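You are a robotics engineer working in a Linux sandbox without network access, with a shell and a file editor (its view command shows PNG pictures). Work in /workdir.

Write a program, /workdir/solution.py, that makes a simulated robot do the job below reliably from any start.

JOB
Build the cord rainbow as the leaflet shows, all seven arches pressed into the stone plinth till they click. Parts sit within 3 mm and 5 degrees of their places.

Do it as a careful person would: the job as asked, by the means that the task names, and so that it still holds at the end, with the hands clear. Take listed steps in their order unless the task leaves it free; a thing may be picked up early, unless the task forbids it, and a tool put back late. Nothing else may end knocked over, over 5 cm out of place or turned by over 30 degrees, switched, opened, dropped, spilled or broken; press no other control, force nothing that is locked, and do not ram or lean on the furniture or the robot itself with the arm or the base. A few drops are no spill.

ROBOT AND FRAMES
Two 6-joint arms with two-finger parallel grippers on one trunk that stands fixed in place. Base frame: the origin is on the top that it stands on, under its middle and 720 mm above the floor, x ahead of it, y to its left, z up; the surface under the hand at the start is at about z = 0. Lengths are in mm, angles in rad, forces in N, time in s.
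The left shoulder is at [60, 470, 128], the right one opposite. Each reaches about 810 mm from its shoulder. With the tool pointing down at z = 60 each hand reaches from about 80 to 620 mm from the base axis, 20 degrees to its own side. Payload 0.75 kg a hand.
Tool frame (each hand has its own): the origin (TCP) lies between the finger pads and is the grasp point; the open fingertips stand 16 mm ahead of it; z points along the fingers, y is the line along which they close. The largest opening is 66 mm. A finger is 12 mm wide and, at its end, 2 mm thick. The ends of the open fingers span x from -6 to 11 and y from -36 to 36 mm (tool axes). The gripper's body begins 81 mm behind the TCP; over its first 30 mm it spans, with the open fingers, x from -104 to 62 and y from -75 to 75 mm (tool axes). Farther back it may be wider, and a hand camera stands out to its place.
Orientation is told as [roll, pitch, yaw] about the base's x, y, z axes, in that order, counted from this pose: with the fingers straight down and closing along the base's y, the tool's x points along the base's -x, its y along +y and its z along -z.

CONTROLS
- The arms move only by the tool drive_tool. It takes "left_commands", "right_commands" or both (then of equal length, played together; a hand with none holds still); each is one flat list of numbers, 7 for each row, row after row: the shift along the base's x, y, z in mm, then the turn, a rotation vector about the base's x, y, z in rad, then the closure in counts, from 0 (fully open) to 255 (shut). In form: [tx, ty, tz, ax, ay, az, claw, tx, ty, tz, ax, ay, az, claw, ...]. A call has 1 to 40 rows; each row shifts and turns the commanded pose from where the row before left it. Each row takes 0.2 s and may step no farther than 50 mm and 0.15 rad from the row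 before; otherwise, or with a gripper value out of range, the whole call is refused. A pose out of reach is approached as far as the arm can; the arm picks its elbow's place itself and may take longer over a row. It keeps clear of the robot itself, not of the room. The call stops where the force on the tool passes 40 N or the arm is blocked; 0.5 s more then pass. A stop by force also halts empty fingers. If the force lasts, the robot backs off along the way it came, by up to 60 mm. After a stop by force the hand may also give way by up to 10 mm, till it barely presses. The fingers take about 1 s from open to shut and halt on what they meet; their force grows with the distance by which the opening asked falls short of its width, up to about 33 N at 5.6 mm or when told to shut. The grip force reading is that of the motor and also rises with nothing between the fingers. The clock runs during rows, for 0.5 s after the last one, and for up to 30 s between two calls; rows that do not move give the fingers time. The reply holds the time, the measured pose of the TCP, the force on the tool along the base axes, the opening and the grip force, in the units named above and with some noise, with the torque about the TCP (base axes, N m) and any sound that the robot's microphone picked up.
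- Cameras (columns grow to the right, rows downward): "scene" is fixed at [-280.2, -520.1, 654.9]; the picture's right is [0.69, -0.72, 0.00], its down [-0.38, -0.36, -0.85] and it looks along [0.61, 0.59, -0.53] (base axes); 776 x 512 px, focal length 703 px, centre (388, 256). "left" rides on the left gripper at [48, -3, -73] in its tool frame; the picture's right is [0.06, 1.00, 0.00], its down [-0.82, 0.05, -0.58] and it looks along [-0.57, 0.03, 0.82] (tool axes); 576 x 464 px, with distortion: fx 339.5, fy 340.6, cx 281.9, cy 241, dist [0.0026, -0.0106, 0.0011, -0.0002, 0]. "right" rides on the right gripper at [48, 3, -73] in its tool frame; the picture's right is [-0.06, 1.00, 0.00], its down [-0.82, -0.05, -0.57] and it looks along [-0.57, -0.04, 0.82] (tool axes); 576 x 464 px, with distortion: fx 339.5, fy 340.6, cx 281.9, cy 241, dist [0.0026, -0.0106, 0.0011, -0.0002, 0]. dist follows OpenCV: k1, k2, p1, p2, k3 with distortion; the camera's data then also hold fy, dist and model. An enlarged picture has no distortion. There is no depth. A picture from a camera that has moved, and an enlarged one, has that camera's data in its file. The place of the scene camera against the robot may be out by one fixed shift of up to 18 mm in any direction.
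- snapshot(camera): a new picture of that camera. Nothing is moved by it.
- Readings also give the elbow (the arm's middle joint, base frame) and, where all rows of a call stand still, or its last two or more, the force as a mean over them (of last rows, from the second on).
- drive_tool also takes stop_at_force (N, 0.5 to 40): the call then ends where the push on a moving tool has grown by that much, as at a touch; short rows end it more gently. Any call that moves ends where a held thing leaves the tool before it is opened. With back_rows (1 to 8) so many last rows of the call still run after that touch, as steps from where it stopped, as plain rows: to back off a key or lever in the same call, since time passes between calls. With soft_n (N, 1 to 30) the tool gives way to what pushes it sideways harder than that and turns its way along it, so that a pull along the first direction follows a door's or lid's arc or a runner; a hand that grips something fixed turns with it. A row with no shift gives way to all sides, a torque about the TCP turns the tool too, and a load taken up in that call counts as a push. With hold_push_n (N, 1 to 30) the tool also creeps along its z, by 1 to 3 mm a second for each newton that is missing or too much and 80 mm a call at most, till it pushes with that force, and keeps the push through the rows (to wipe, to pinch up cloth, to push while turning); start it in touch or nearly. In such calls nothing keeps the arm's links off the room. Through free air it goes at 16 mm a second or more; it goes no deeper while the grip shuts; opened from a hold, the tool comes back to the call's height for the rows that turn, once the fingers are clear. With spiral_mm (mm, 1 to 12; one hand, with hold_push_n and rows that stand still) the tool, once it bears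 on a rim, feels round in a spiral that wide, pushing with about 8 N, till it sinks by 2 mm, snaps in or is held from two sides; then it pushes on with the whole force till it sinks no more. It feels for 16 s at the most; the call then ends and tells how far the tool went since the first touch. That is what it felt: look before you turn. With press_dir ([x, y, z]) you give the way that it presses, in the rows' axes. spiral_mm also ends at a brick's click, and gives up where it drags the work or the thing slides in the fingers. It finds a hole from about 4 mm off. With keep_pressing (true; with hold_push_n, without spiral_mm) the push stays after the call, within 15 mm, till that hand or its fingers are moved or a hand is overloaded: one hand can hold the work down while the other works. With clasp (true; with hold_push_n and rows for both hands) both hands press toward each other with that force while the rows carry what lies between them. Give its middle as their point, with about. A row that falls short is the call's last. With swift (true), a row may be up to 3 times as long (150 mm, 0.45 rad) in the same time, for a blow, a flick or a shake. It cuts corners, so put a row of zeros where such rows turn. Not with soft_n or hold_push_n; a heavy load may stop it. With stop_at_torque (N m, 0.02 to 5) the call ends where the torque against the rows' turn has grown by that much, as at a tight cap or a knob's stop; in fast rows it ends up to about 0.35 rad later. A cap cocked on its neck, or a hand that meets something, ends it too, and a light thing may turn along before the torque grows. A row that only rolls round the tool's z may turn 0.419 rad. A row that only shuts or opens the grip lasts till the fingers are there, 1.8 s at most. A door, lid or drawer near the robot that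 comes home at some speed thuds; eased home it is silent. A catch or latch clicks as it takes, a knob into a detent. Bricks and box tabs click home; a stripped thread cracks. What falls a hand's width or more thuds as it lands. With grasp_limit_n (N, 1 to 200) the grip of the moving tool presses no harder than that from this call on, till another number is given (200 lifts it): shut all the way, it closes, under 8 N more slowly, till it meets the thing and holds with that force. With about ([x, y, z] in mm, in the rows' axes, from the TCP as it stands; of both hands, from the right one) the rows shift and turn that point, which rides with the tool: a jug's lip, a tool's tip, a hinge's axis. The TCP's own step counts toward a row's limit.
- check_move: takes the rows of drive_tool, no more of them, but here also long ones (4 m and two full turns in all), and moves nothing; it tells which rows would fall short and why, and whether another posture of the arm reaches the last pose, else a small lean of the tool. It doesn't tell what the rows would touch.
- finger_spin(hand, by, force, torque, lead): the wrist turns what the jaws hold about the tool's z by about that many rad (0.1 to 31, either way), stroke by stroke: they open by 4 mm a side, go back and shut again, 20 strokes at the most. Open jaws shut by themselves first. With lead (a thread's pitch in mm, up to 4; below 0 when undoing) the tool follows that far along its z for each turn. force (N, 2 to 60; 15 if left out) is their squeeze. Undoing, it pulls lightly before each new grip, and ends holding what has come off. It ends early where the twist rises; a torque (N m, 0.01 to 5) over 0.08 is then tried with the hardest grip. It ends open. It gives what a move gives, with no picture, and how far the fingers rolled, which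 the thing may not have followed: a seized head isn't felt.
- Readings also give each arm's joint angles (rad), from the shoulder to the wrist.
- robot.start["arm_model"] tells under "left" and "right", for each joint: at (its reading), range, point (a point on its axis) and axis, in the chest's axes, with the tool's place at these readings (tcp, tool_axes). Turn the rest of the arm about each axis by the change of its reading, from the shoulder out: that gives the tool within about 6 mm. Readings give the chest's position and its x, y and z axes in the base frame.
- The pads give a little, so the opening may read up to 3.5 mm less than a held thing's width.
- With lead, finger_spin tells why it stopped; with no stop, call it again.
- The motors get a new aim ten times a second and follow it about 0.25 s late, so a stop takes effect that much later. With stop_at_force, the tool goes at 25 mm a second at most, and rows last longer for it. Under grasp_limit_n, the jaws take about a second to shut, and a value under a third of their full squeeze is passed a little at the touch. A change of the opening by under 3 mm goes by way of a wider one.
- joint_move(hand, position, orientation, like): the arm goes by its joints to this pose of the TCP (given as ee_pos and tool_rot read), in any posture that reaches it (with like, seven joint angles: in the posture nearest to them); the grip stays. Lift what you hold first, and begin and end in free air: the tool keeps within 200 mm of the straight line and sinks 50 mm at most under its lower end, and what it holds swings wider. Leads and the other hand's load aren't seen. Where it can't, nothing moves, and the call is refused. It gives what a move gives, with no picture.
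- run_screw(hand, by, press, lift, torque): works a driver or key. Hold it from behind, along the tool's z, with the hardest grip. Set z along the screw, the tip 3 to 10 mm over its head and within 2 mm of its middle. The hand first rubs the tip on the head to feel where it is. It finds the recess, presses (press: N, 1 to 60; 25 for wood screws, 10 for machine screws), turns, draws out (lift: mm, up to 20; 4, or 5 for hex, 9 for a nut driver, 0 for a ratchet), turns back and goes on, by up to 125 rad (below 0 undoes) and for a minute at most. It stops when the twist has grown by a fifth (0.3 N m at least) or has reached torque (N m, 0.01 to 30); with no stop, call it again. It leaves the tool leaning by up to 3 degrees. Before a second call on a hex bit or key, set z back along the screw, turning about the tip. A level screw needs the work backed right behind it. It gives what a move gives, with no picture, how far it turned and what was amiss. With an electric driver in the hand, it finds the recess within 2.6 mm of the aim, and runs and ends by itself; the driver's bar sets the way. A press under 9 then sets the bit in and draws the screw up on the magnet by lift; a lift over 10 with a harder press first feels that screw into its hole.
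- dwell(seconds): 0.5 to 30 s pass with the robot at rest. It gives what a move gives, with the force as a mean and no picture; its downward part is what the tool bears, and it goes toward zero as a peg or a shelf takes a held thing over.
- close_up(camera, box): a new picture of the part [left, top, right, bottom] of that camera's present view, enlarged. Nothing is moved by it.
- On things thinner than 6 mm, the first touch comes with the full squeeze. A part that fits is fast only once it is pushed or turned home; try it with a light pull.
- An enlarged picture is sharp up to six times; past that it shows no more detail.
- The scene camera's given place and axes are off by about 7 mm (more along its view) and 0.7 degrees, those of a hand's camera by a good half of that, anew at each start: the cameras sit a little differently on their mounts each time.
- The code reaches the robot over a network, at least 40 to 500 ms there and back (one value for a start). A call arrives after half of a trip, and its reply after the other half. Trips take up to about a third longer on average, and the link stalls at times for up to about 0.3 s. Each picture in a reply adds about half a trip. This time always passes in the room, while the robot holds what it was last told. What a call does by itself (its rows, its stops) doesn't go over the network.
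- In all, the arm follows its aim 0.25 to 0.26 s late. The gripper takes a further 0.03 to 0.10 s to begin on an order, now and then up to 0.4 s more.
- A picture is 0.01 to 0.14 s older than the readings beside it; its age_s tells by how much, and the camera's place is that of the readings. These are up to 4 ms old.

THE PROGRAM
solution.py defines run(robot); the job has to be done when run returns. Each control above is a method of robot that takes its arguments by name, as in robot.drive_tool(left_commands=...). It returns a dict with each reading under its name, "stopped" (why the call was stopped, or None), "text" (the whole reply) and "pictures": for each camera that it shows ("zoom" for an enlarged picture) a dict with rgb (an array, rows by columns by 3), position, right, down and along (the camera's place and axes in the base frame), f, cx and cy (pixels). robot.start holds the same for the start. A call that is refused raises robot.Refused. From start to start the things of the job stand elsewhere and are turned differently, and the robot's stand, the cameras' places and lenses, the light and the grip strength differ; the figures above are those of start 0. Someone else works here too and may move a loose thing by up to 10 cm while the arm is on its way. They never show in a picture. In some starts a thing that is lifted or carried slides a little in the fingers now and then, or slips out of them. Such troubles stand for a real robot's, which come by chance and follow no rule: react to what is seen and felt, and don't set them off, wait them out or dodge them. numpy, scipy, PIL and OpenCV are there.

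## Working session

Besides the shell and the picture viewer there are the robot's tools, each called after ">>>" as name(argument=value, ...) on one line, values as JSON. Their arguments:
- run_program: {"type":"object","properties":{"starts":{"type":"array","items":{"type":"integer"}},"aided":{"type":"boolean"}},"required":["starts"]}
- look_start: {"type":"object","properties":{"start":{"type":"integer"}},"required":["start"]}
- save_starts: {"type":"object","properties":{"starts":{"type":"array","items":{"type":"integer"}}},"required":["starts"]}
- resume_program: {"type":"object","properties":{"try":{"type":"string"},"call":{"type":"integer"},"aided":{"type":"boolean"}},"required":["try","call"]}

Start 0 reads:
time: 0.0
left_ee_pos: [395.9, 469.6, 273.1]
left_tool_rot: [0.002, 0.011, 0.002]
left_ft_force: [0.0, 0.2, -0.2]
left_wrist_torque: [0.0, -0.02, 0.04]
left_width: 65.9
left_gripper_force: 0.0
left_joint angles: [0.002, -0.061, 0.0, 1.492, -0.002, 1.721, 0.002]
left_elbow: [101.4, 468.3, 429.7]
right_ee_pos: [341.7, -378.1, 278.6]
right_tool_rot: [-0.004, 0.007, 0.004]
right_ft_force: [0.6, 0.2, -0.1]
right_wrist_torque: [0.0, -0.01, 0.0]
right_width: 66.1
right_gripper_force: 0.1
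right_joint angles: [0.316, -0.192, 0.0, 1.614, -0.002, 1.73, 0.311]
right_elbow: [59.5, -470.2, 435.2]
chest position: [-0.0, 0.0, 127.9]
chest axes: [[1.0, 0.0004, 0.0], [-0.0004, 1.0, 0.0], [0.0, 0.0, 1.0]]
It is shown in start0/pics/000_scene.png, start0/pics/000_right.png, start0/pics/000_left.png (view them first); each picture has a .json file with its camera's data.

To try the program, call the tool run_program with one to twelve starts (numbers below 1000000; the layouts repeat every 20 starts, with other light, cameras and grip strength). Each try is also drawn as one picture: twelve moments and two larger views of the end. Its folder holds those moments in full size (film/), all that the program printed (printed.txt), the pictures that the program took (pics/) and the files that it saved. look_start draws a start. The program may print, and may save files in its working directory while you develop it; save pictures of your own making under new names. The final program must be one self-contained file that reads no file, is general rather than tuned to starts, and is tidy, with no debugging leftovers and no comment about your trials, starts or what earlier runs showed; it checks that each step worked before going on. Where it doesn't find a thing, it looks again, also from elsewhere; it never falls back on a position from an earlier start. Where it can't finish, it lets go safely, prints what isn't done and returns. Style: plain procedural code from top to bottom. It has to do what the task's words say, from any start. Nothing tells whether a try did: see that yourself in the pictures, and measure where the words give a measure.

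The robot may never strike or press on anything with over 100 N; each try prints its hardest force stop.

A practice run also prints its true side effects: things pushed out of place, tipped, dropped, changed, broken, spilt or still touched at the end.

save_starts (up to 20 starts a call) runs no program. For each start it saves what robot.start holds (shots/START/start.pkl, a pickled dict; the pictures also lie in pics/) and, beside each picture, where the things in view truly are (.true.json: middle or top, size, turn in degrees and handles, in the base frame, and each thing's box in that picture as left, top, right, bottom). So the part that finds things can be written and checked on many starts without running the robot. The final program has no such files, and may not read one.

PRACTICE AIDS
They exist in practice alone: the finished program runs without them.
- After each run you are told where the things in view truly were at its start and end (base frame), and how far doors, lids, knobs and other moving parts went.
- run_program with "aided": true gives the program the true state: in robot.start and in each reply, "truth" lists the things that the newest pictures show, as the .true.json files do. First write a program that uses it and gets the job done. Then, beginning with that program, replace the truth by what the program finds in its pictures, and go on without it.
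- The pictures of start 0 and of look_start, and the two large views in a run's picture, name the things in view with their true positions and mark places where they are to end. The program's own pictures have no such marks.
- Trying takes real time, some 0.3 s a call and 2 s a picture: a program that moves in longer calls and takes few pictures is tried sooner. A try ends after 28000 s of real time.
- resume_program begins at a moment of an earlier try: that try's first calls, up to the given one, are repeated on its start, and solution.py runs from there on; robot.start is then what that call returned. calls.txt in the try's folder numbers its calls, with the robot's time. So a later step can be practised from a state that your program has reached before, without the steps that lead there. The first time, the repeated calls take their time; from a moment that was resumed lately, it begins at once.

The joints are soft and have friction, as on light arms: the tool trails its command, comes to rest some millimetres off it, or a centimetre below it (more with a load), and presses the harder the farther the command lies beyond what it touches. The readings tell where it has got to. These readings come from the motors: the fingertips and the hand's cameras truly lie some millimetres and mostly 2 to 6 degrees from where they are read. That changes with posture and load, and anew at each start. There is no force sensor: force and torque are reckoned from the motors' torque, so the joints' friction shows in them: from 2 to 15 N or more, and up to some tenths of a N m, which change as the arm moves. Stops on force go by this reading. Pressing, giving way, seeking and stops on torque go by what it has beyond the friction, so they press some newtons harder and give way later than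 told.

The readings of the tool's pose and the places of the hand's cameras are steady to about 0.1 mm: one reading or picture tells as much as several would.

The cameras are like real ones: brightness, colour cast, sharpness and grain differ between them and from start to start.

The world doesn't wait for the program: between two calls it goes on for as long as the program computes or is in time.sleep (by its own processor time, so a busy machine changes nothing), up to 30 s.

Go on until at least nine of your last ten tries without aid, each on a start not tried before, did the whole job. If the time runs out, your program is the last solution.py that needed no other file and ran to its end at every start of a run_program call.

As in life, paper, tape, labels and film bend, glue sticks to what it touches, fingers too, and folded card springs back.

```bash
cd /workdir; ls -laR . | head -50; cat start0/pics/*.json; nproc; free -g
```

```text
.:
total 16
drwxr-xr-x  4 agent agent 4096 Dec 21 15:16 .
drwxr-xr-x 22 root  root  4096 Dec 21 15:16 ..
drwxr-xr-x  2 agent agent 4096 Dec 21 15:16 pics
drwxr-xr-x  3 agent agent 4096 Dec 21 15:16 start0

./pics:
total 8
drwxr-xr-x 2 agent agent 4096 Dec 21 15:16 .
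drwxr-xr-x 4 agent agent 4096 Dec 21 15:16 ..

./start0:
total 12
drwxr-xr-x 3 agent agent 4096 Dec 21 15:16 .
drwxr-xr-x 4 agent agent 4096 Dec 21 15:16 ..
drwxr-xr-x 2 agent agent 4096 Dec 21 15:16 pics

./start0/pics:
total 1112
drwxr-xr-x 2 agent agent   4096 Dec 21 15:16 .
drwxr-xr-x 3 agent agent   4096 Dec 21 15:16 ..
-rw-r--r-- 1 agent agent    272 Jan  1  1970 000_left.json
-rw-r--r-- 1 agent agent 258510 Jan  1  1970 000_left.png
-rw-r--r-- 1 agent agent    276 Jan  1  1970 000_right.json
-rw-r--r-- 1 agent agent 321869 Jan  1  1970 000_right.png
-rw-r--r-- 1 agent agent    196 Jan  1  1970 000_scene.json
-rw-r--r-- 1 agent agent 528746 Jan  1  1970 000_scene.png
{"position": [349.1, 465.9, 345.9], "right": [-0.0617, 0.9981, 0.002], "down": [0.8221, 0.0497, 0.5671], "along": [0.566, 0.0366, -0.8236], "f": 339.5, "cx": 281.9, "cy": 241.0, "fy": 340.6, "dist": [0.0026, -0.0106, 0.0011, -0.0002, 0], "model": "radial", "age_s": 0.026}{"position": [294.1, -373.8, 352.4], "right": [0.0556, 0.9984, -0.0047], "down": [0.8208, -0.0431, 0.5696], "along": [0.5685, -0.0355, -0.822], "f": 339.5, "cx": 281.9, "cy": 241.0, "fy": 340.6, "dist": [0.0026, -0.0106, 0.0011, -0.0002, 0], "model": "radial", "age_s": 0.018}{"position": [-280.2, -520.1, 654.9], "right": [0.691, -0.7228, 0.0], "down": [-0.3802, -0.3634, -0.8505], "along": [0.6148, 0.5877, -0.5259], "f": 703.4, "cx": 388.0, "cy": 256.0, "age_s": 0.104}2
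               total        used        free      shared  buff/cache   available
Mem:               3           0           3           0           0           3
Swap:              0           0           0
```

View /workdir/start0/pics/000_scene.png

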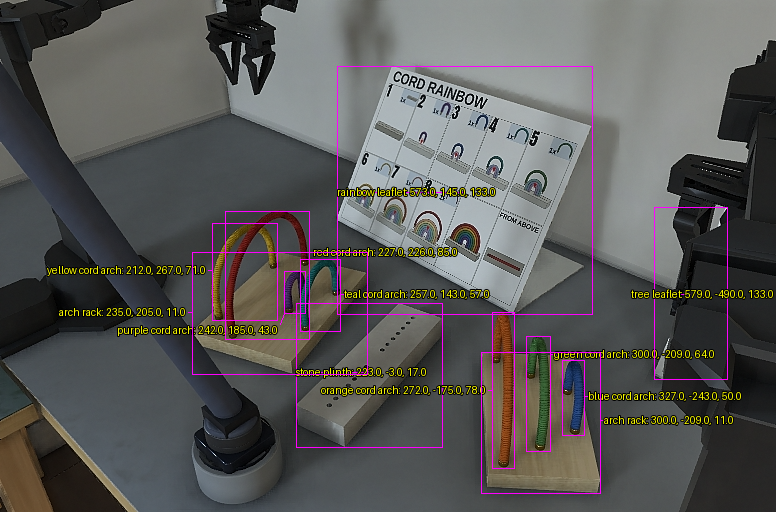

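View /workdir/start0/pics/000_right.png

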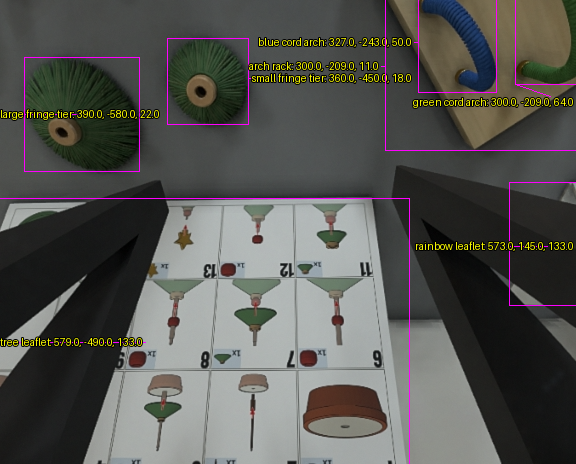

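View /workdir/start0/pics/000_left.png

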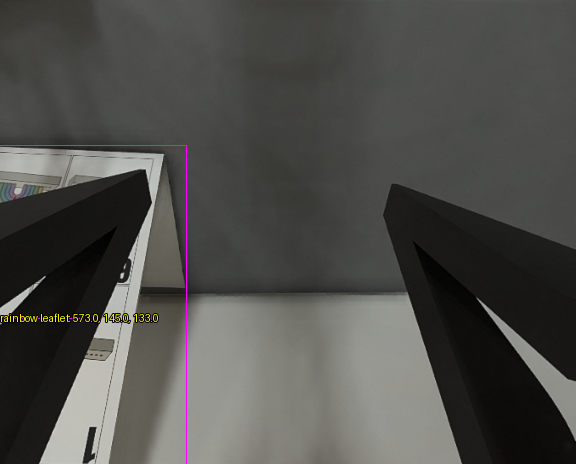

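>>> save_starts(starts=[0,1,2,3,4,5,6,7,8,9,10,11,12,13,14,15,16,17,18,19])

```text
shots/0: start.pkl, pics/000_scene.true.json, pics/000_right.true.json, pics/000_left.true.json
shots/1: start.pkl, pics/000_scene.true.json, pics/000_right.true.json, pics/000_left.true.json
shots/2: start.pkl, pics/000_scene.true.json, pics/000_right.true.json, pics/000_left.true.json
shots/3: start.pkl, pics/000_scene.true.json, pics/000_right.true.json, pics/000_left.true.json
shots/4: start.pkl, pics/000_scene.true.json, pics/000_right.true.json, pics/000_left.true.json
shots/5: start.pkl, pics/000_scene.true.json, pics/000_right.true.json, pics/000_left.true.json
shots/6: start.pkl, pics/000_scene.true.json, pics/000_right.true.json, pics/000_left.true.json
shots/7: start.pkl, pics/000_scene.true.json, pics/000_right.true.json, pics/000_left.true.json
shots/8: start.pkl, pics/000_scene.true.json, pics/000_right.true.json, pics/000_left.true.json
shots/9: start.pkl, pics/000_scene.true.json, pics/000_right.true.json, pics/000_left.true.json
shots/10: start.pkl, pics/000_scene.true.json, pics/000_right.true.json, pics/000_left.true.json
shots/11: start.pkl, pics/000_scene.true.json, pics/000_right.true.json, pics/000_left.true.json
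shots/12: start.pkl, pics/000_scene.true.json, pics/000_right.true.json, pics/000_left.true.json
shots/13: start.pkl, pics/000_scene.true.json, pics/000_right.true.json, pics/000_left.true.json
shots/14: start.pkl, pics/000_scene.true.json, pics/000_right.true.json, pics/000_left.true.json
shots/15: start.pkl, pics/000_scene.true.json, pics/000_right.true.json, pics/000_left.true.json
shots/16: start.pkl, pics/000_scene.true.json, pics/000_right.true.json, pics/000_left.true.json
shots/17: start.pkl, pics/000_scene.true.json, pics/000_right.true.json, pics/000_left.true.json
shots/18: start.pkl, pics/000_scene.true.json, pics/000_right.true.json, pics/000_left.true.json
shots/19: start.pkl, pics/000_scene.true.json, pics/000_right.true.json, pics/000_left.true.json
```

>>> look_start(start=1)

```text
time: 0.0
left_ee_pos: [289.3, 23.0, 231.6]
left_tool_rot: [0.012, 0.009, -0.002]
left_ft_force: [0.2, 1.1, -0.9]
left_wrist_torque: [0.01, -0.03, -0.03]
left_width: 66.0
left_gripper_force: 0.2
left_joint angles: [1.096, 0.602, 0.0, 0.665, 0.003, 1.888, 1.094]
left_elbow: [160.2, 276.3, 341.9]
right_ee_pos: [318.4, -272.0, 270.2]
right_tool_rot: [-0.007, 0.007, 0.0]
right_ft_force: [-0.5, -0.1, 0.1]
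right_wrist_torque: [0.02, 0.04, 0.02]
right_width: 66.1
right_gripper_force: 0.0
right_joint angles: [0.654, -0.098, 0.0, 1.543, 0.0, 1.707, 0.654]
right_elbow: [81.5, -454.6, 430.8]
chest position: [-0.0, -0.1, 128.0]
chest axes: [[1.0, 0.0, 0.0], [0.0, 1.0, 0.0], [0.0, 0.0, 1.0]]
pictures: runs/002_start1/pics/000_scene.png, runs/002_start1/pics/000_right.png, runs/002_start1/pics/000_left.png
```

```bash
cd /workdir; ls -R shots/0 runs; cat shots/0/pics/000_scene.true.json; python3 -c "
import pickle
s=pickle.load(open('shots/0/start.pkl','rb'))
for k,v in s.items():
    if k=='pictures':
        for c,p in v.items(): print(c,{a:(b if a!='rgb' else b.shape) for a,b in p.items()})
    else: print(k,v)
"; python3 -V; python3 -c "import cv2,scipy,numpy;print(cv2.__version__,scipy.__version__,numpy.__version__)"; pip list 2>/dev/null
```

```text
runs:
002_start1

runs/002_start1:
pics

runs/002_start1/pics:
000_left.json
000_left.png
000_right.json
000_right.png
000_scene.json
000_scene.png

shots/0:
pics
start.pkl

shots/0/pics:
000_left.json
000_left.png
000_left.true.json
000_right.json
000_right.png
000_right.true.json
000_scene.json
000_scene.png
000_scene.true.json
{"time_s": 0.0, "things": [{"name": "stone plinth", "centre": [223.0, -3.0, 17.0], "size": [250.0, 72.0, 34.0], "yaw": -168.0, "tilt": 0, "foot_top_z": [0.0, 34.0], "box": [296, 303, 442, 447]}, {"name": "purple cord arch", "centre": [242.0, 185.0, 43.0], "size": [55.0, 12.0, 72.0], "yaw": 20.0, "tilt": 0, "foot_top_z": [7.0, 79.0], "box": [284, 271, 305, 313]}, {"name": "blue cord arch", "centre": [327.0, -243.0, 50.0], "size": [83.0, 12.0, 86.0], "yaw": 39.0, "tilt": 0, "foot_top_z": [7.0, 93.0], "box": [562, 360, 584, 435]}, {"name": "teal cord arch", "centre": [257.0, 143.0, 57.0], "size": [109.0,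 12.0, 100.0], "yaw": 20.0, "tilt": 0, "foot_top_z": [7.0, 107.0], "box": [300, 259, 340, 331]}, {"name": "green cord arch", "centre": [300.0, -209.0, 64.0], "size": [137.0, 12.0, 114.0], "yaw": 39.0, "tilt": 0, "foot_top_z": [7.0, 121.0], "box": [526, 336, 550, 451]}, {"name": "yellow cord arch", "centre": [212.0, 267.0, 71.0], "size": [165.0, 12.0, 128.0], "yaw": 20.0, "tilt": 0, "foot_top_z": [7.0, 135.0], "box": [212, 223, 277, 320]}, {"name": "orange cord arch", "centre": [272.0, -175.0, 78.0], "size": [193.0, 12.0, 142.0], "yaw": 39.0, "tilt": 0, "foot_top_z": [7.0, 149.0], "box": [492, 312, 514, 468]}, {"name": "red cord arch", "centre": [227.0, 226.0, 85.0], "size": [221.0, 12.0, 156.0], "yaw": 20.0, "tilt": 0, "foot_top_z": [7.0, 163.0], "box": [225, 211, 309, 339]}, {"name": "small fringe tier", "centre": [360.0, -450.0, 18.0], "size": [79.0, 79.0, 36.0], "yaw": -159.0, "tilt": 0, "foot_top_z": [0.0, 36.0]}, {"name": "arch rack", "centre": [300.0, -209.0, 11.0], "size": [124.0, 212.0, 22.0], "yaw": -51.0, "tilt": 0, "foot_top_z": [0.0, 22.0], "box": [481, 352, 600, 493]}, {"name": "tree leaflet", "centre": [579.0, -490.0, 133.0], "size": [420.0, 193.0, 265.0], "yaw": -90.0, "tilt": 0, "foot_top_z": [0.0, 265.0], "box": [654, 207, 727, 379]}, {"name": "large fringe tier", "centre": [390.0, -580.0, 22.0], "size": [116.0, 116.0, 44.0], "yaw": 127.0, "tilt": 0, "foot_top_z": [0.0, 44.0]}, {"name": "arch rack", "centre": [235.0, 205.0, 11.0], "size": [168.0, 240.0, 22.0], "yaw": -70.0, "tilt": 0, "foot_top_z": [0.0, 22.0], "box": [192, 252, 367, 374]}, {"name": "rainbow leaflet", "centre": [573.0, 145.0, 133.0], "size": [420.0, 193.0, 265.0], "yaw": -93.0, "tilt": 0, "foot_top_z": [0.0, 265.0], "box": [337, 66, 592, 314]}]}stopped None
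text time: 0.0
left_ee_pos: [395.9, 469.6, 273.1]
left_tool_rot: [0.002, 0.011, 0.002]
left_ft_force: [0.0, 0.2, -0.2]
left_wrist_torque: [0.0, -0.02, 0.04]
left_width: 65.9
left_gripper_force: 0.0
left_joint angles: [0.002, -0.061, 0.0, 1.492, -0.002, 1.721, 0.002]
left_elbow: [101.4, 468.3, 429.7]
right_ee_pos: [341.7, -378.1, 278.6]
right_tool_rot: [-0.004, 0.007, 0.004]
right_ft_force: [0.6, 0.2, -0.1]
right_wrist_torque: [0.0, -0.01, 0.0]
right_width: 66.1
right_gripper_force: 0.1
right_joint angles: [0.316, -0.192, 0.0, 1.614, -0.002, 1.73, 0.311]
right_elbow: [59.5, -470.2, 435.2]
chest position: [-0.0, 0.0, 127.9]
chest axes: [[1.0, 0.0004, 0.0], [-0.0004, 1.0, 0.0], [0.0, 0.0, 1.0]]
time 0.0
left_ee_pos [395.9, 469.6, 273.1]
left_tool_rot [0.002, 0.011, 0.002]
left_ft_force [0.0, 0.2, -0.2]
left_wrist_torque [0.0, -0.02, 0.04]
left_width 65.9
left_gripper_force 0.0
left_joint angles [0.002, -0.061, 0.0, 1.492, -0.002, 1.721, 0.002]
left_elbow [101.4, 468.3, 429.7]
right_ee_pos [341.7, -378.1, 278.6]
right_tool_rot [-0.004, 0.007, 0.004]
right_ft_force [0.6, 0.2, -0.1]
right_wrist_torque [0.0, -0.01, 0.0]
right_width 66.1
right_gripper_force 0.1
right_joint angles [0.316, -0.192, 0.0, 1.614, -0.002, 1.73, 0.311]
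right_elbow [59.5, -470.2, 435.2]
chest position [-0.0, 0.0, 127.9]
chest axes [[1.0, 0.0004, 0.0], [-0.0004, 1.0, 0.0], [0.0, 0.0, 1.0]]
scene {'position': array([-280.2, -520.1,  654.9]), 'right': array([ 0.691 , -0.7228,  0.    ]), 'down': array([-0.3802, -0.3634, -0.8505]), 'along': array([ 0.6148,  0.5877, -0.5259]), 'f': 703.4, 'cx': 388.0, 'cy': 256.0, 'age_s': 0.104, 'rgb': (512, 776, 3)}
right {'position': array([ 294.1, -373.8,  352.4]), 'right': array([ 0.0556,  0.9984, -0.0047]), 'down': array([ 0.8208, -0.0431,  0.5696]), 'along': array([ 0.5685, -0.0355, -0.822 ]), 'f': 339.5, 'cx': 281.9, 'cy': 241.0, 'fy': 340.6, 'dist': array([ 0.0026, -0.0106,  0.0011, -0.0002,  0.    ]), 'model': 'radial', 'age_s': 0.018, 'rgb': (464, 576, 3)}
left {'position': array([349.1, 465.9, 345.9]), 'right': array([-0.0617,  0.9981,  0.002 ]), 'down': array([0.8221, 0.0497, 0.5671]), 'along': array([ 0.566 ,  0.0366, -0.8236]), 'f': 339.5, 'cx': 281.9, 'cy': 241.0, 'fy': 340.6, 'dist': array([ 0.0026, -0.0106,  0.0011, -0.0002,  0.    ]), 'model': 'radial', 'age_s': 0.026, 'rgb': (464, 576, 3)}
arm_model {'left': {'at': [0.00262, -0.06056, 0.0, 1.49156, -0.00192, 1.72177, 0.00227], 'range': [[-3.05433, 3.05433], [-1.81514, 1.22173], [0.0, 0.0], [0.03491, 3.10669], [-3.05433, 3.05433], [-1.8326, 2.19911], [-3.05433, 3.05433]], 'point': [[60.0, 470.0, -48.0], [60.0, 470.0, 0.0], [60.0, 470.0, 0.0], [101.3, 469.9, 303.1], [299.3, 469.4, 330.9], [398.4, 469.1, 344.9], [397.2, 469.3, 240.1]], 'axis': [[0.0, 0.0, -1.0], [0.0025, 1.0, 0.0], [0.0, 0.0, 0.0], [0.0025, 1.0, 0.0], [-0.9903, 0.0025, -0.1393], [0.0023, 1.0, 0.0019], [0.0112, -0.0019, 0.9999]], 'slides': [False, False, False, False, False, False, False], 'tcp': [396.2, 469.5, 145.1], 'tool_axes': [[-0.9999, -0.0009, 0.0104],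 [-0.0009, 1.0, 0.0019], [-0.0104, 0.0019, -0.9999]]}, 'right': {'at': [0.31556, -0.19164, 0.0, 1.61391, -0.0014, 1.72892, 0.31154], 'range': [[-3.05433, 3.05433], [-1.81514, 1.22173], [0.0, 0.0], [0.03491, 3.10669], [-3.05433, 3.05433], [-1.8326, 2.19911], [-3.05433, 3.05433]], 'point': [[60.0, -470.0, -48.0], [60.0, -470.0, 0.0], [60.0, -470.0, 0.0], [61.3, -469.6, 305.9], [249.3, -408.2, 335.5], [343.3, -377.5, 350.3], [342.4, -378.0, 245.5]], 'axis': [[0.0, 0.0, 1.0], [-0.3103, 0.9506, 0.0], [0.0, 0.0, 0.0], [-0.3103, 0.9506, 0.0], [0.9402, 0.3069, 0.148], [-0.3101, 0.9507, -0.0015], [-0.0086, -0.0043, -1.0]], 'slides': [False, False, False, False, False, False, False], 'tcp': [341.7, -378.4, 150.5], 'tool_axes': [[-1.0, -0.003, 0.0078], [-0.0031, 1.0, -0.0043], [-0.0078, -0.0043, -1.0]]}}
Python 3.13.15
4.12.0 1.16.1 2.3.5
```

```bash
cd /workdir; mkdir -p w; python3 -c "
from PIL import Image
for g in range(0,20,4):
    M=Image.new('RGB',(776*2,512*2))
    for i in range(4):
        M.paste(Image.open(f'shots/{g+i}/pics/000_scene.png'),((i%2)*776,(i//2)*512))
    M.save(f'w/scenes{g}.png')
"
```

```text
(no output)
```

View /workdir/w/scenes0.png

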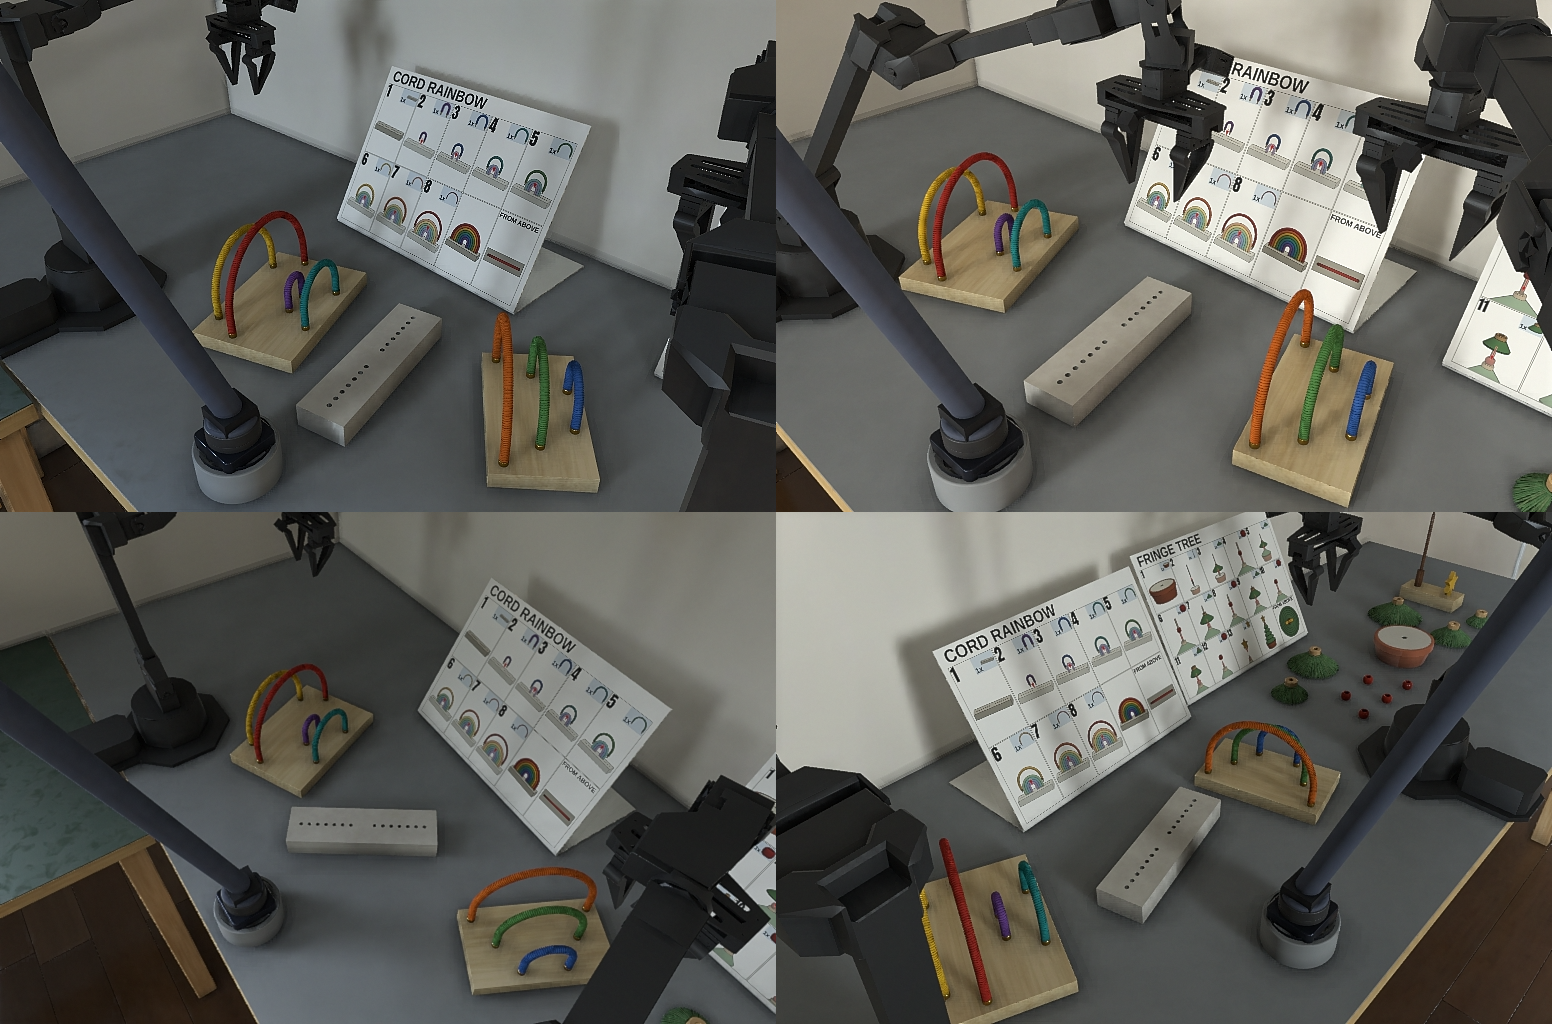

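View /workdir/w/scenes4.png

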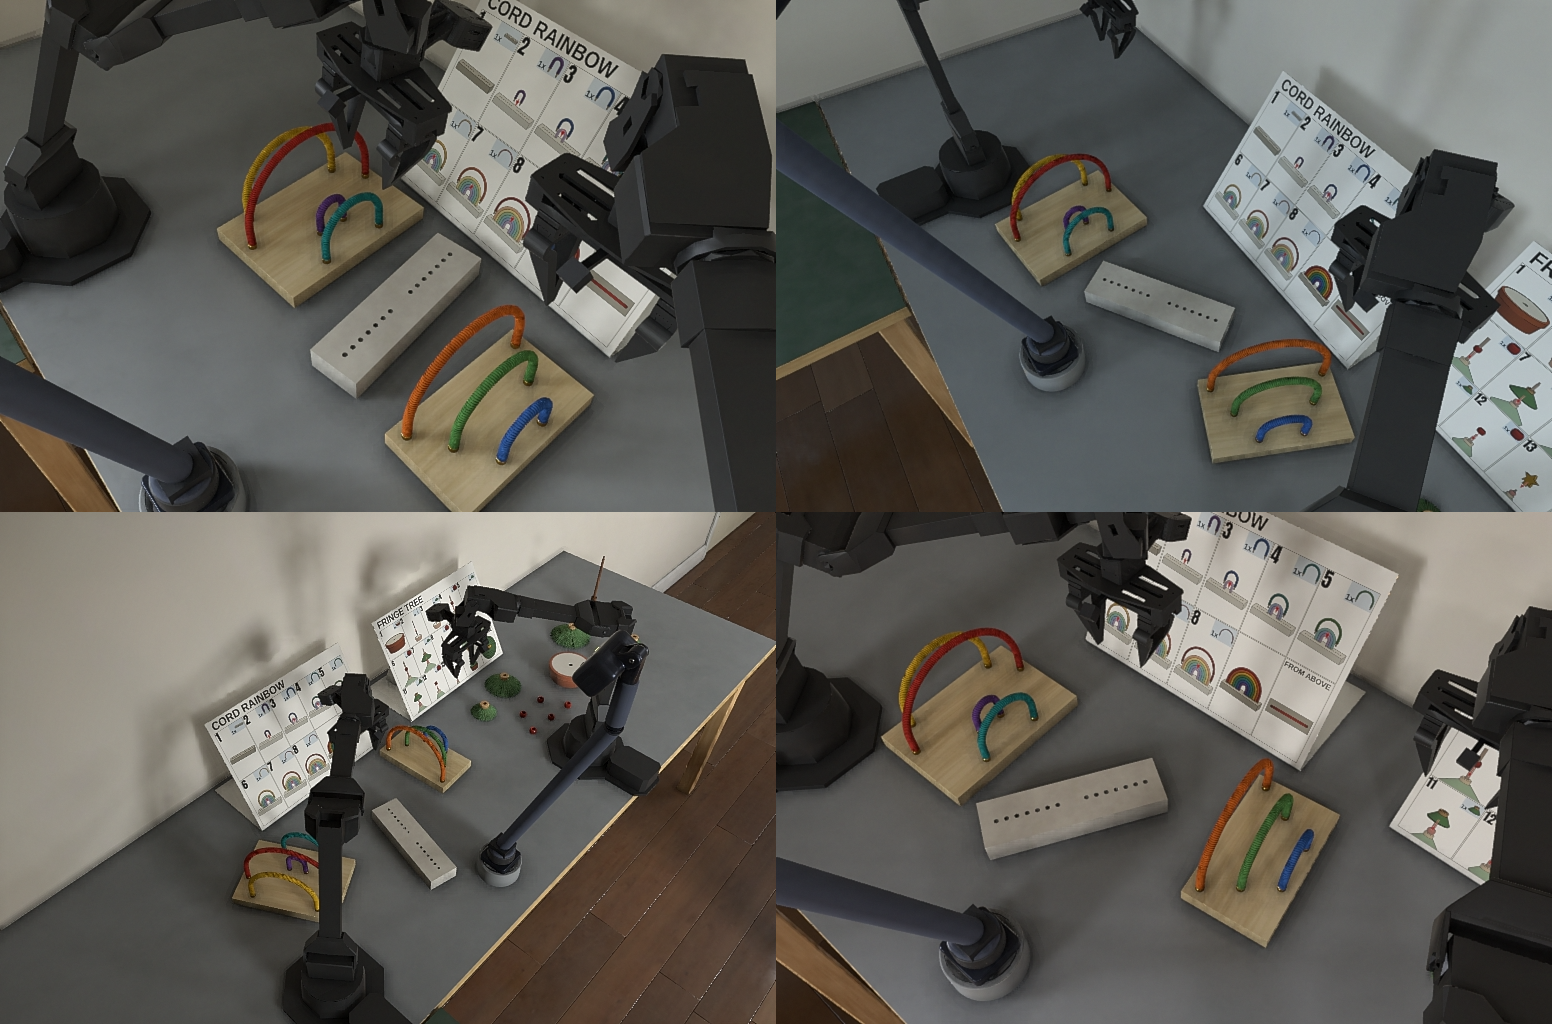

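```bash
cd /workdir; python3 -c "
import json,pickle,numpy as np
for i in range(20):
    T={}
    L=[]
    for c in ['scene','left','right']:
        for t in json.load(open(f'shots/{i}/pics/000_{c}.true.json'))['things']:
            k=(t['name'],tuple(t['centre']))
            if k not in T: T[k]=t
    s=pickle.load(open(f'shots/{i}/start.pkl','rb'))
    print(i,'cam',s['pictures']['scene']['position'],s['pictures']['scene']['f'],'L',s['left_ee_pos'],'R',s['right_ee_pos'], s['chest position'])
    print('    ','; '.join(f\"{t['name'].replace(' cord arch','')} {int(t['centre'][0])},{int(t['centre'][1])} y{int(t['yaw'])}\"+(f\" {int(t['size'][0])}x{int(t['size'][1])}x{int(t['size'][2])}\" if 'rack' in t['name'] or 'plinth' in t['name'] else '') for t in T.values()))
"
```

```text
0 cam [-280.2 -520.1  654.9] 703.4 L [395.9, 469.6, 273.1] R [341.7, -378.1, 278.6] [-0.0, 0.0, 127.9]
     stone plinth 223,-3 y-168 250x72x34; purple 242,185 y20; blue 327,-243 y39; teal 257,143 y20; green 300,-209 y39; yellow 212,267 y20; orange 272,-175 y39; red 227,226 y20; small fringe tier 360,-450 y-159; arch rack 300,-209 y-51 124x212x22; tree leaflet 579,-490 y-90; large fringe tier 390,-580 y127; arch rack 235,205 y-70 168x240x22; rainbow leaflet 573,145 y-93
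1 cam [-243.  -460.   601.9] 703.4 L [289.3, 23.0, 231.6] R [318.4, -272.0, 270.2] [-0.0, -0.1, 128.0]
     stone plinth 226,35 y9 250x72x34; purple 269,312 y23; blue 317,-254 y16; teal 286,271 y23; green 305,-212 y16; yellow 234,392 y23; orange 292,-170 y16; red 251,352 y23; arch rack 305,-212 y-74 124x212x22; rainbow leaflet 557,44 y-89; small fringe tier 360,-450 y-159; spacer bead 270,-515 y90; arch rack 260,332 y-67 168x240x22; tree leaflet 579,-490 y-90; large fringe tier 390,-580 y127
2 cam [ -85.4 -493.6  844.6] 602.1 L [396.7, 469.5, 263.5] R [318.9, -401.5, 267.8] [0.1, -0.0, 128.2]
     stone plinth 226,29 y-36 250x72x34; purple 268,269 y23; blue 304,-325 y-29; teal 285,229 y23; green 326,-286 y-29; yellow 233,350 y23; orange 347,-248 y-29; red 250,310 y23; arch rack 326,-286 y-119 124x212x22; small fringe tier 410,-500 y-159; spacer bead 260,-530 y90; spacer bead 320,-565 y90; arch rack 259,290 y-67 168x240x22; spacer bead 255,-610 y90; spacer bead 320,-650 y90; large fringe tier 440,-630 y127
3 cam [-282.7  566.8  747.2] 703.4 L [396.6, 470.5, 277.3] R [269.2, -405.1, 282.6] [0.0, -0.0, 128.0]
     stone plinth 233,10 y105 250x72x34; purple 286,262 y-23; blue 235,-280 y14; teal 268,222 y-23; green 224,-238 y14; yellow 320,343 y-23; orange 213,-195 y14; red 303,302 y-23; small fringe tier 360,-500 y-159; spacer bead 210,-530 y90; spacer bead 270,-565 y90; arch rack 224,-238 y-76 124x212x22; arch rack 294,282 y-113 168x240x22; spacer bead 205,-610 y90; spacer bead 270,-650 y90; large fringe tier 390,-630 y127
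4 cam [ -39.3 -353.9  732. ] 703.4 L [283.3, 62.2, 281.9] R [290.9, -202.1, 305.8] [-0.1, -0.1, 128.0]
     stone plinth 324,58 y-169 250x72x34; purple 341,227 y5; blue 310,-165 y3; teal 345,183 y5; green 308,-121 y3; yellow 334,315 y5; orange 306,-77 y3; red 338,271 y5; arch rack 308,-121 y-87 124x212x22; arch rack 339,249 y-85 168x240x22; rainbow leaflet 585,57 y-91; small fringe tier 410,-450 y-159; spacer bead 260,-480 y90; spacer bead 320,-515 y90
5 cam [ -89.8 -453.9  850.9] 562.0 L [395.4, 470.0, 204.2] R [266.0, -323.3, 342.5] [0.2, -0.1, 128.0]
     stone plinth 199,-7 y-57 250x72x34; purple 162,223 y5; blue 224,-302 y-25; teal 166,179 y5; green 243,-262 y-25; yellow 155,311 y5; orange 261,-222 y-25; red 158,267 y5; arch rack 243,-262 y-115 124x212x22; small fringe tier 310,-500 y-159; arch rack 160,245 y-85 168x240x22; spacer bead 220,-565 y90; tree leaflet 529,-540 y-90; rainbow leaflet 495,-66 y-92
6 cam [-480.   853.9 1372. ] 703.4 L [339.8, 101.0, 231.8] R [334.1, -251.6, 276.9] [-0.2, -0.1, 127.9]
     stone plinth 190,89 y167 250x72x34; purple 325,334 y30; blue 359,-186 y4; teal 347,296 y30; green 356,-142 y4; yellow 282,411 y30; orange 353,-98 y4; red 304,373 y30; rainbow leaflet 584,100 y-90; arch rack 356,-142 y-86 124x212x22; small fringe tier 360,-400 y-159; arch rack 314,353 y-60 168x240x22; spacer bead 210,-430 y90; spacer bead 270,-465 y90; tree leaflet 579,-440 y-90; large fringe tier 390,-530 y127
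7 cam [-102.6 -350.8  865.4] 703.4 L [345.7, 77.4, 231.7] R [428.2, -327.6, 234.1] [-0.0, 0.1, 127.8]
     stone plinth 218,67 y148 250x72x34; purple 242,261 y1; blue 336,-218 y8; teal 242,217 y1; green 330,-174 y8; yellow 240,349 y1; orange 324,-131 y8; red 241,305 y1; small fringe tier 360,-450 y-159; tree leaflet 579,-490 y-90; rainbow leaflet 571,79 y-88; arch rack 330,-174 y-82 124x212x22; arch rack 241,283 y-89 168x240x22; large fringe tier 390,-580 y127
8 cam [-148.1 -365.6  593.1] 703.4 L [319.7, 154.0, 272.3] R [320.9, -150.1, 233.0] [0.1, 0.0, 128.0]
     stone plinth 264,157 y-150 250x72x34; purple 340,400 y13; blue 366,-112 y29; teal 349,357 y13; green 345,-73 y29; yellow 320,486 y13; orange 323,-35 y29; red 330,443 y13; arch rack 345,-73 y-61 124x212x22; small fringe tier 410,-350 y-159; rainbow leaflet 629,110 y-90; arch rack 335,421 y-77 168x240x22; large fringe tier 440,-480 y127; tree leaflet 629,-390 y-90
9 cam [ -95.8 -371.4  687. ] 703.4 L [275.6, 91.3, 279.0] R [355.4, -220.9, 234.0] [-0.1, 0.2, 128.0]
     stone plinth 269,106 y-142 250x72x34; purple 371,354 y17; blue 290,-146 y0; teal 384,312 y17; green 290,-102 y0; yellow 345,438 y17; orange 290,-58 y0; red 358,396 y17; arch rack 290,-102 y-90 124x212x22; small fringe tier 410,-400 y-159; spacer bead 320,-465 y90; tree leaflet 629,-440 y-90; large fringe tier 440,-530 y127; rainbow leaflet 625,95 y-92; arch rack 364,375 y-73 168x240x22
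10 cam [-161.  -225.3  791.7] 654.6 L [294.7, 197.7, 291.7] R [341.1, -95.9, 232.3] [0.2, -0.1, 128.0]
     stone plinth 328,199 y8 250x72x34; purple 368,462 y-18; blue 247,-102 y-12; teal 354,420 y-18; green 257,-59 y-12; yellow 396,546 y-18; orange 266,-16 y-12; red 382,504 y-18; arch rack 257,-59 y-102 124x212x22; small fringe tier 410,-300 y-159; spacer bead 260,-330 y90; spacer bead 320,-365 y90; rainbow leaflet 634,200 y-90; tree leaflet 629,-340 y-90; large fringe tier 440,-430 y127; arch rack 375,483 y-108 168x240x22
11 cam [-173.6 -435.1 1059.8] 703.4 L [441.6, 309.8, 267.2] R [345.2, -78.9, 231.6] [0.2, -0.1, 127.9]
     stone plinth 216,251 y-15 250x72x34; purple 323,472 y-4; blue 291,-96 y3; teal 320,428 y-4; green 288,-52 y3; yellow 328,560 y-4; orange 286,-8 y3; red 325,516 y-4; arch rack 288,-52 y-87 124x212x22; rainbow leaflet 604,230 y-91; small fringe tier 410,-300 y-159; arch rack 324,494 y-94 168x240x22; tree leaflet 629,-340 y-90; large fringe tier 440,-430 y127
12 cam [-395.4  465.2  783.1] 698.1 L [310.2, 171.5, 253.7] R [396.0, -470.9, 251.4] [0.0, -0.1, 127.9]
     stone plinth 206,191 y-36 250x72x34; purple 333,391 y-1; blue 182,-105 y-3; teal 332,347 y-1; green 184,-61 y-3; yellow 334,479 y-1; orange 186,-17 y-3; large fringe tier 390,-480 y127; tree leaflet 579,-390 y-90; rainbow leaflet 492,73 y-77; small fringe tier 360,-350 y-159; spacer bead 270,-500 y90; spacer bead 270,-415 y90; tree stand 275,-650 y-90; spacer bead 210,-380 y90; arch rack 333,413 y-91 168x240x22
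13 cam [-431.6  816.9  838. ] 703.4 L [342.3, 91.9, 231.5] R [357.4, -216.4, 233.6] [0.2, -0.0, 128.1]
     stone plinth 255,83 y-170 250x72x34; purple 317,306 y-10; blue 243,-119 y4; teal 309,263 y-10; green 240,-75 y4; yellow 333,393 y-10; orange 238,-31 y4; red 325,349 y-10; rainbow leaflet 527,-14 y-82; arch rack 240,-75 y-86 124x212x22; small fringe tier 360,-450 y-159; arch rack 321,328 y-100 168x240x22; tree leaflet 579,-490 y-90; spacer bead 210,-480 y90; spacer bead 270,-515 y90; large fringe tier 390,-580 y127
14 cam [-225.7 -504.5  896.2] 606.5 L [396.7, 469.8, 298.1] R [317.5, -485.2, 302.4] [-0.1, 0.2, 128.0]
     stone plinth 232,-38 y73 250x72x34; purple 113,193 y-9; blue 234,-322 y0; teal 106,149 y-9; green 234,-278 y0; yellow 128,279 y-9; orange 234,-234 y0; red 120,236 y-9; tree leaflet 479,-590 y-90; small fringe tier 260,-550 y-159; large fringe tier 290,-680 y127; arch rack 234,-278 y-90 124x212x22
15 cam [-114.3  601.8 1201.3] 703.4 L [396.1, 470.9, 276.8] R [328.0, -397.8, 280.9] [-0.1, 0.1, 128.2]
     stone plinth 427,6 y75 250x72x34; purple 268,264 y-16; blue 335,-315 y1; teal 256,221 y-16; green 335,-271 y1; yellow 292,348 y-16; orange 334,-227 y1; red 280,306 y-16; small fringe tier 410,-500 y-159; arch rack 335,-271 y-89 124x212x22; spacer bead 260,-530 y90; spacer bead 320,-565 y90; arch rack 274,285 y-106 168x240x22; spacer bead 255,-610 y90; large fringe tier 440,-630 y127; spacer bead 320,-650 y90
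16 cam [101.1 830.1 669.5] 540.9 L [347.6, 287.4, 256.0] R [396.3, -470.3, 251.4] [0.1, 0.2, 128.0]
     stone plinth 342,219 y-26 250x72x34; purple 305,438 y7; blue 367,-45 y23; teal 311,395 y7; green 350,-5 y23; yellow 295,526 y7; orange 332,35 y23; red 300,482 y7; large fringe tier 440,-430 y127; tree stand 325,-600 y-90; small fringe tier 410,-300 y-159; arch rack 303,460 y-83 168x240x22; tree leaflet 629,-340 y-90; rainbow leaflet 607,164 y-94; arch rack 350,-5 y-67 124x212x22; largest fringe tier 430,-770 y90
17 cam [-113.2 -495.4  925.9] 590.5 L [395.4, 470.8, 204.7] R [346.4, -450.8, 334.0] [-0.1, -0.0, 127.8]
     stone plinth 241,-68 y-22 250x72x34; purple 119,179 y-27; blue 221,-318 y16; teal 99,140 y-27; green 208,-275 y16; yellow 160,257 y-27; orange 196,-233 y16; red 139,218 y-27; tree leaflet 529,-540 y-90; small fringe tier 310,-500 y-159; large fringe tier 340,-630 y127; arch rack 208,-275 y-74 124x212x22; arch rack 129,198 y-117 168x240x22
18 cam [-27.9 459.5 901. ] 623.0 L [395.5, 470.0, 204.7] R [266.5, -322.8, 349.9] [0.2, -0.1, 128.0]
     stone plinth 295,-11 y-113 250x72x34; purple 303,204 y-4; blue 336,-284 y10; teal 299,161 y-4; green 329,-240 y10; yellow 309,292 y-4; orange 321,-197 y10; red 306,248 y-4; arch rack 304,226 y-94 168x240x22; arch rack 329,-240 y-80 124x212x22; spacer bead 260,-530 y90; small fringe tier 410,-500 y-159; spacer bead 320,-565 y90; spacer bead 255,-610 y90
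19 cam [-283.5  849.4 1500. ] 703.4 L [288.9, 27.1, 232.1] R [394.3, -358.2, 233.8] [0.1, 0.0, 128.0]
     stone plinth 247,77 y-25 250x72x34; purple 270,307 y24; blue 206,-246 y-37; teal 288,267 y24; green 233,-210 y-37; yellow 233,388 y24; orange 259,-175 y-37; red 251,348 y24; small fringe tier 360,-450 y-159; tree leaflet 579,-490 y-90; rainbow leaflet 547,-21 y-89; spacer bead 270,-515 y90; arch rack 233,-210 y-127 124x212x22; large fringe tier 390,-580 y127; spacer bead 210,-480 y90; spacer bead 270,-600 y90
```

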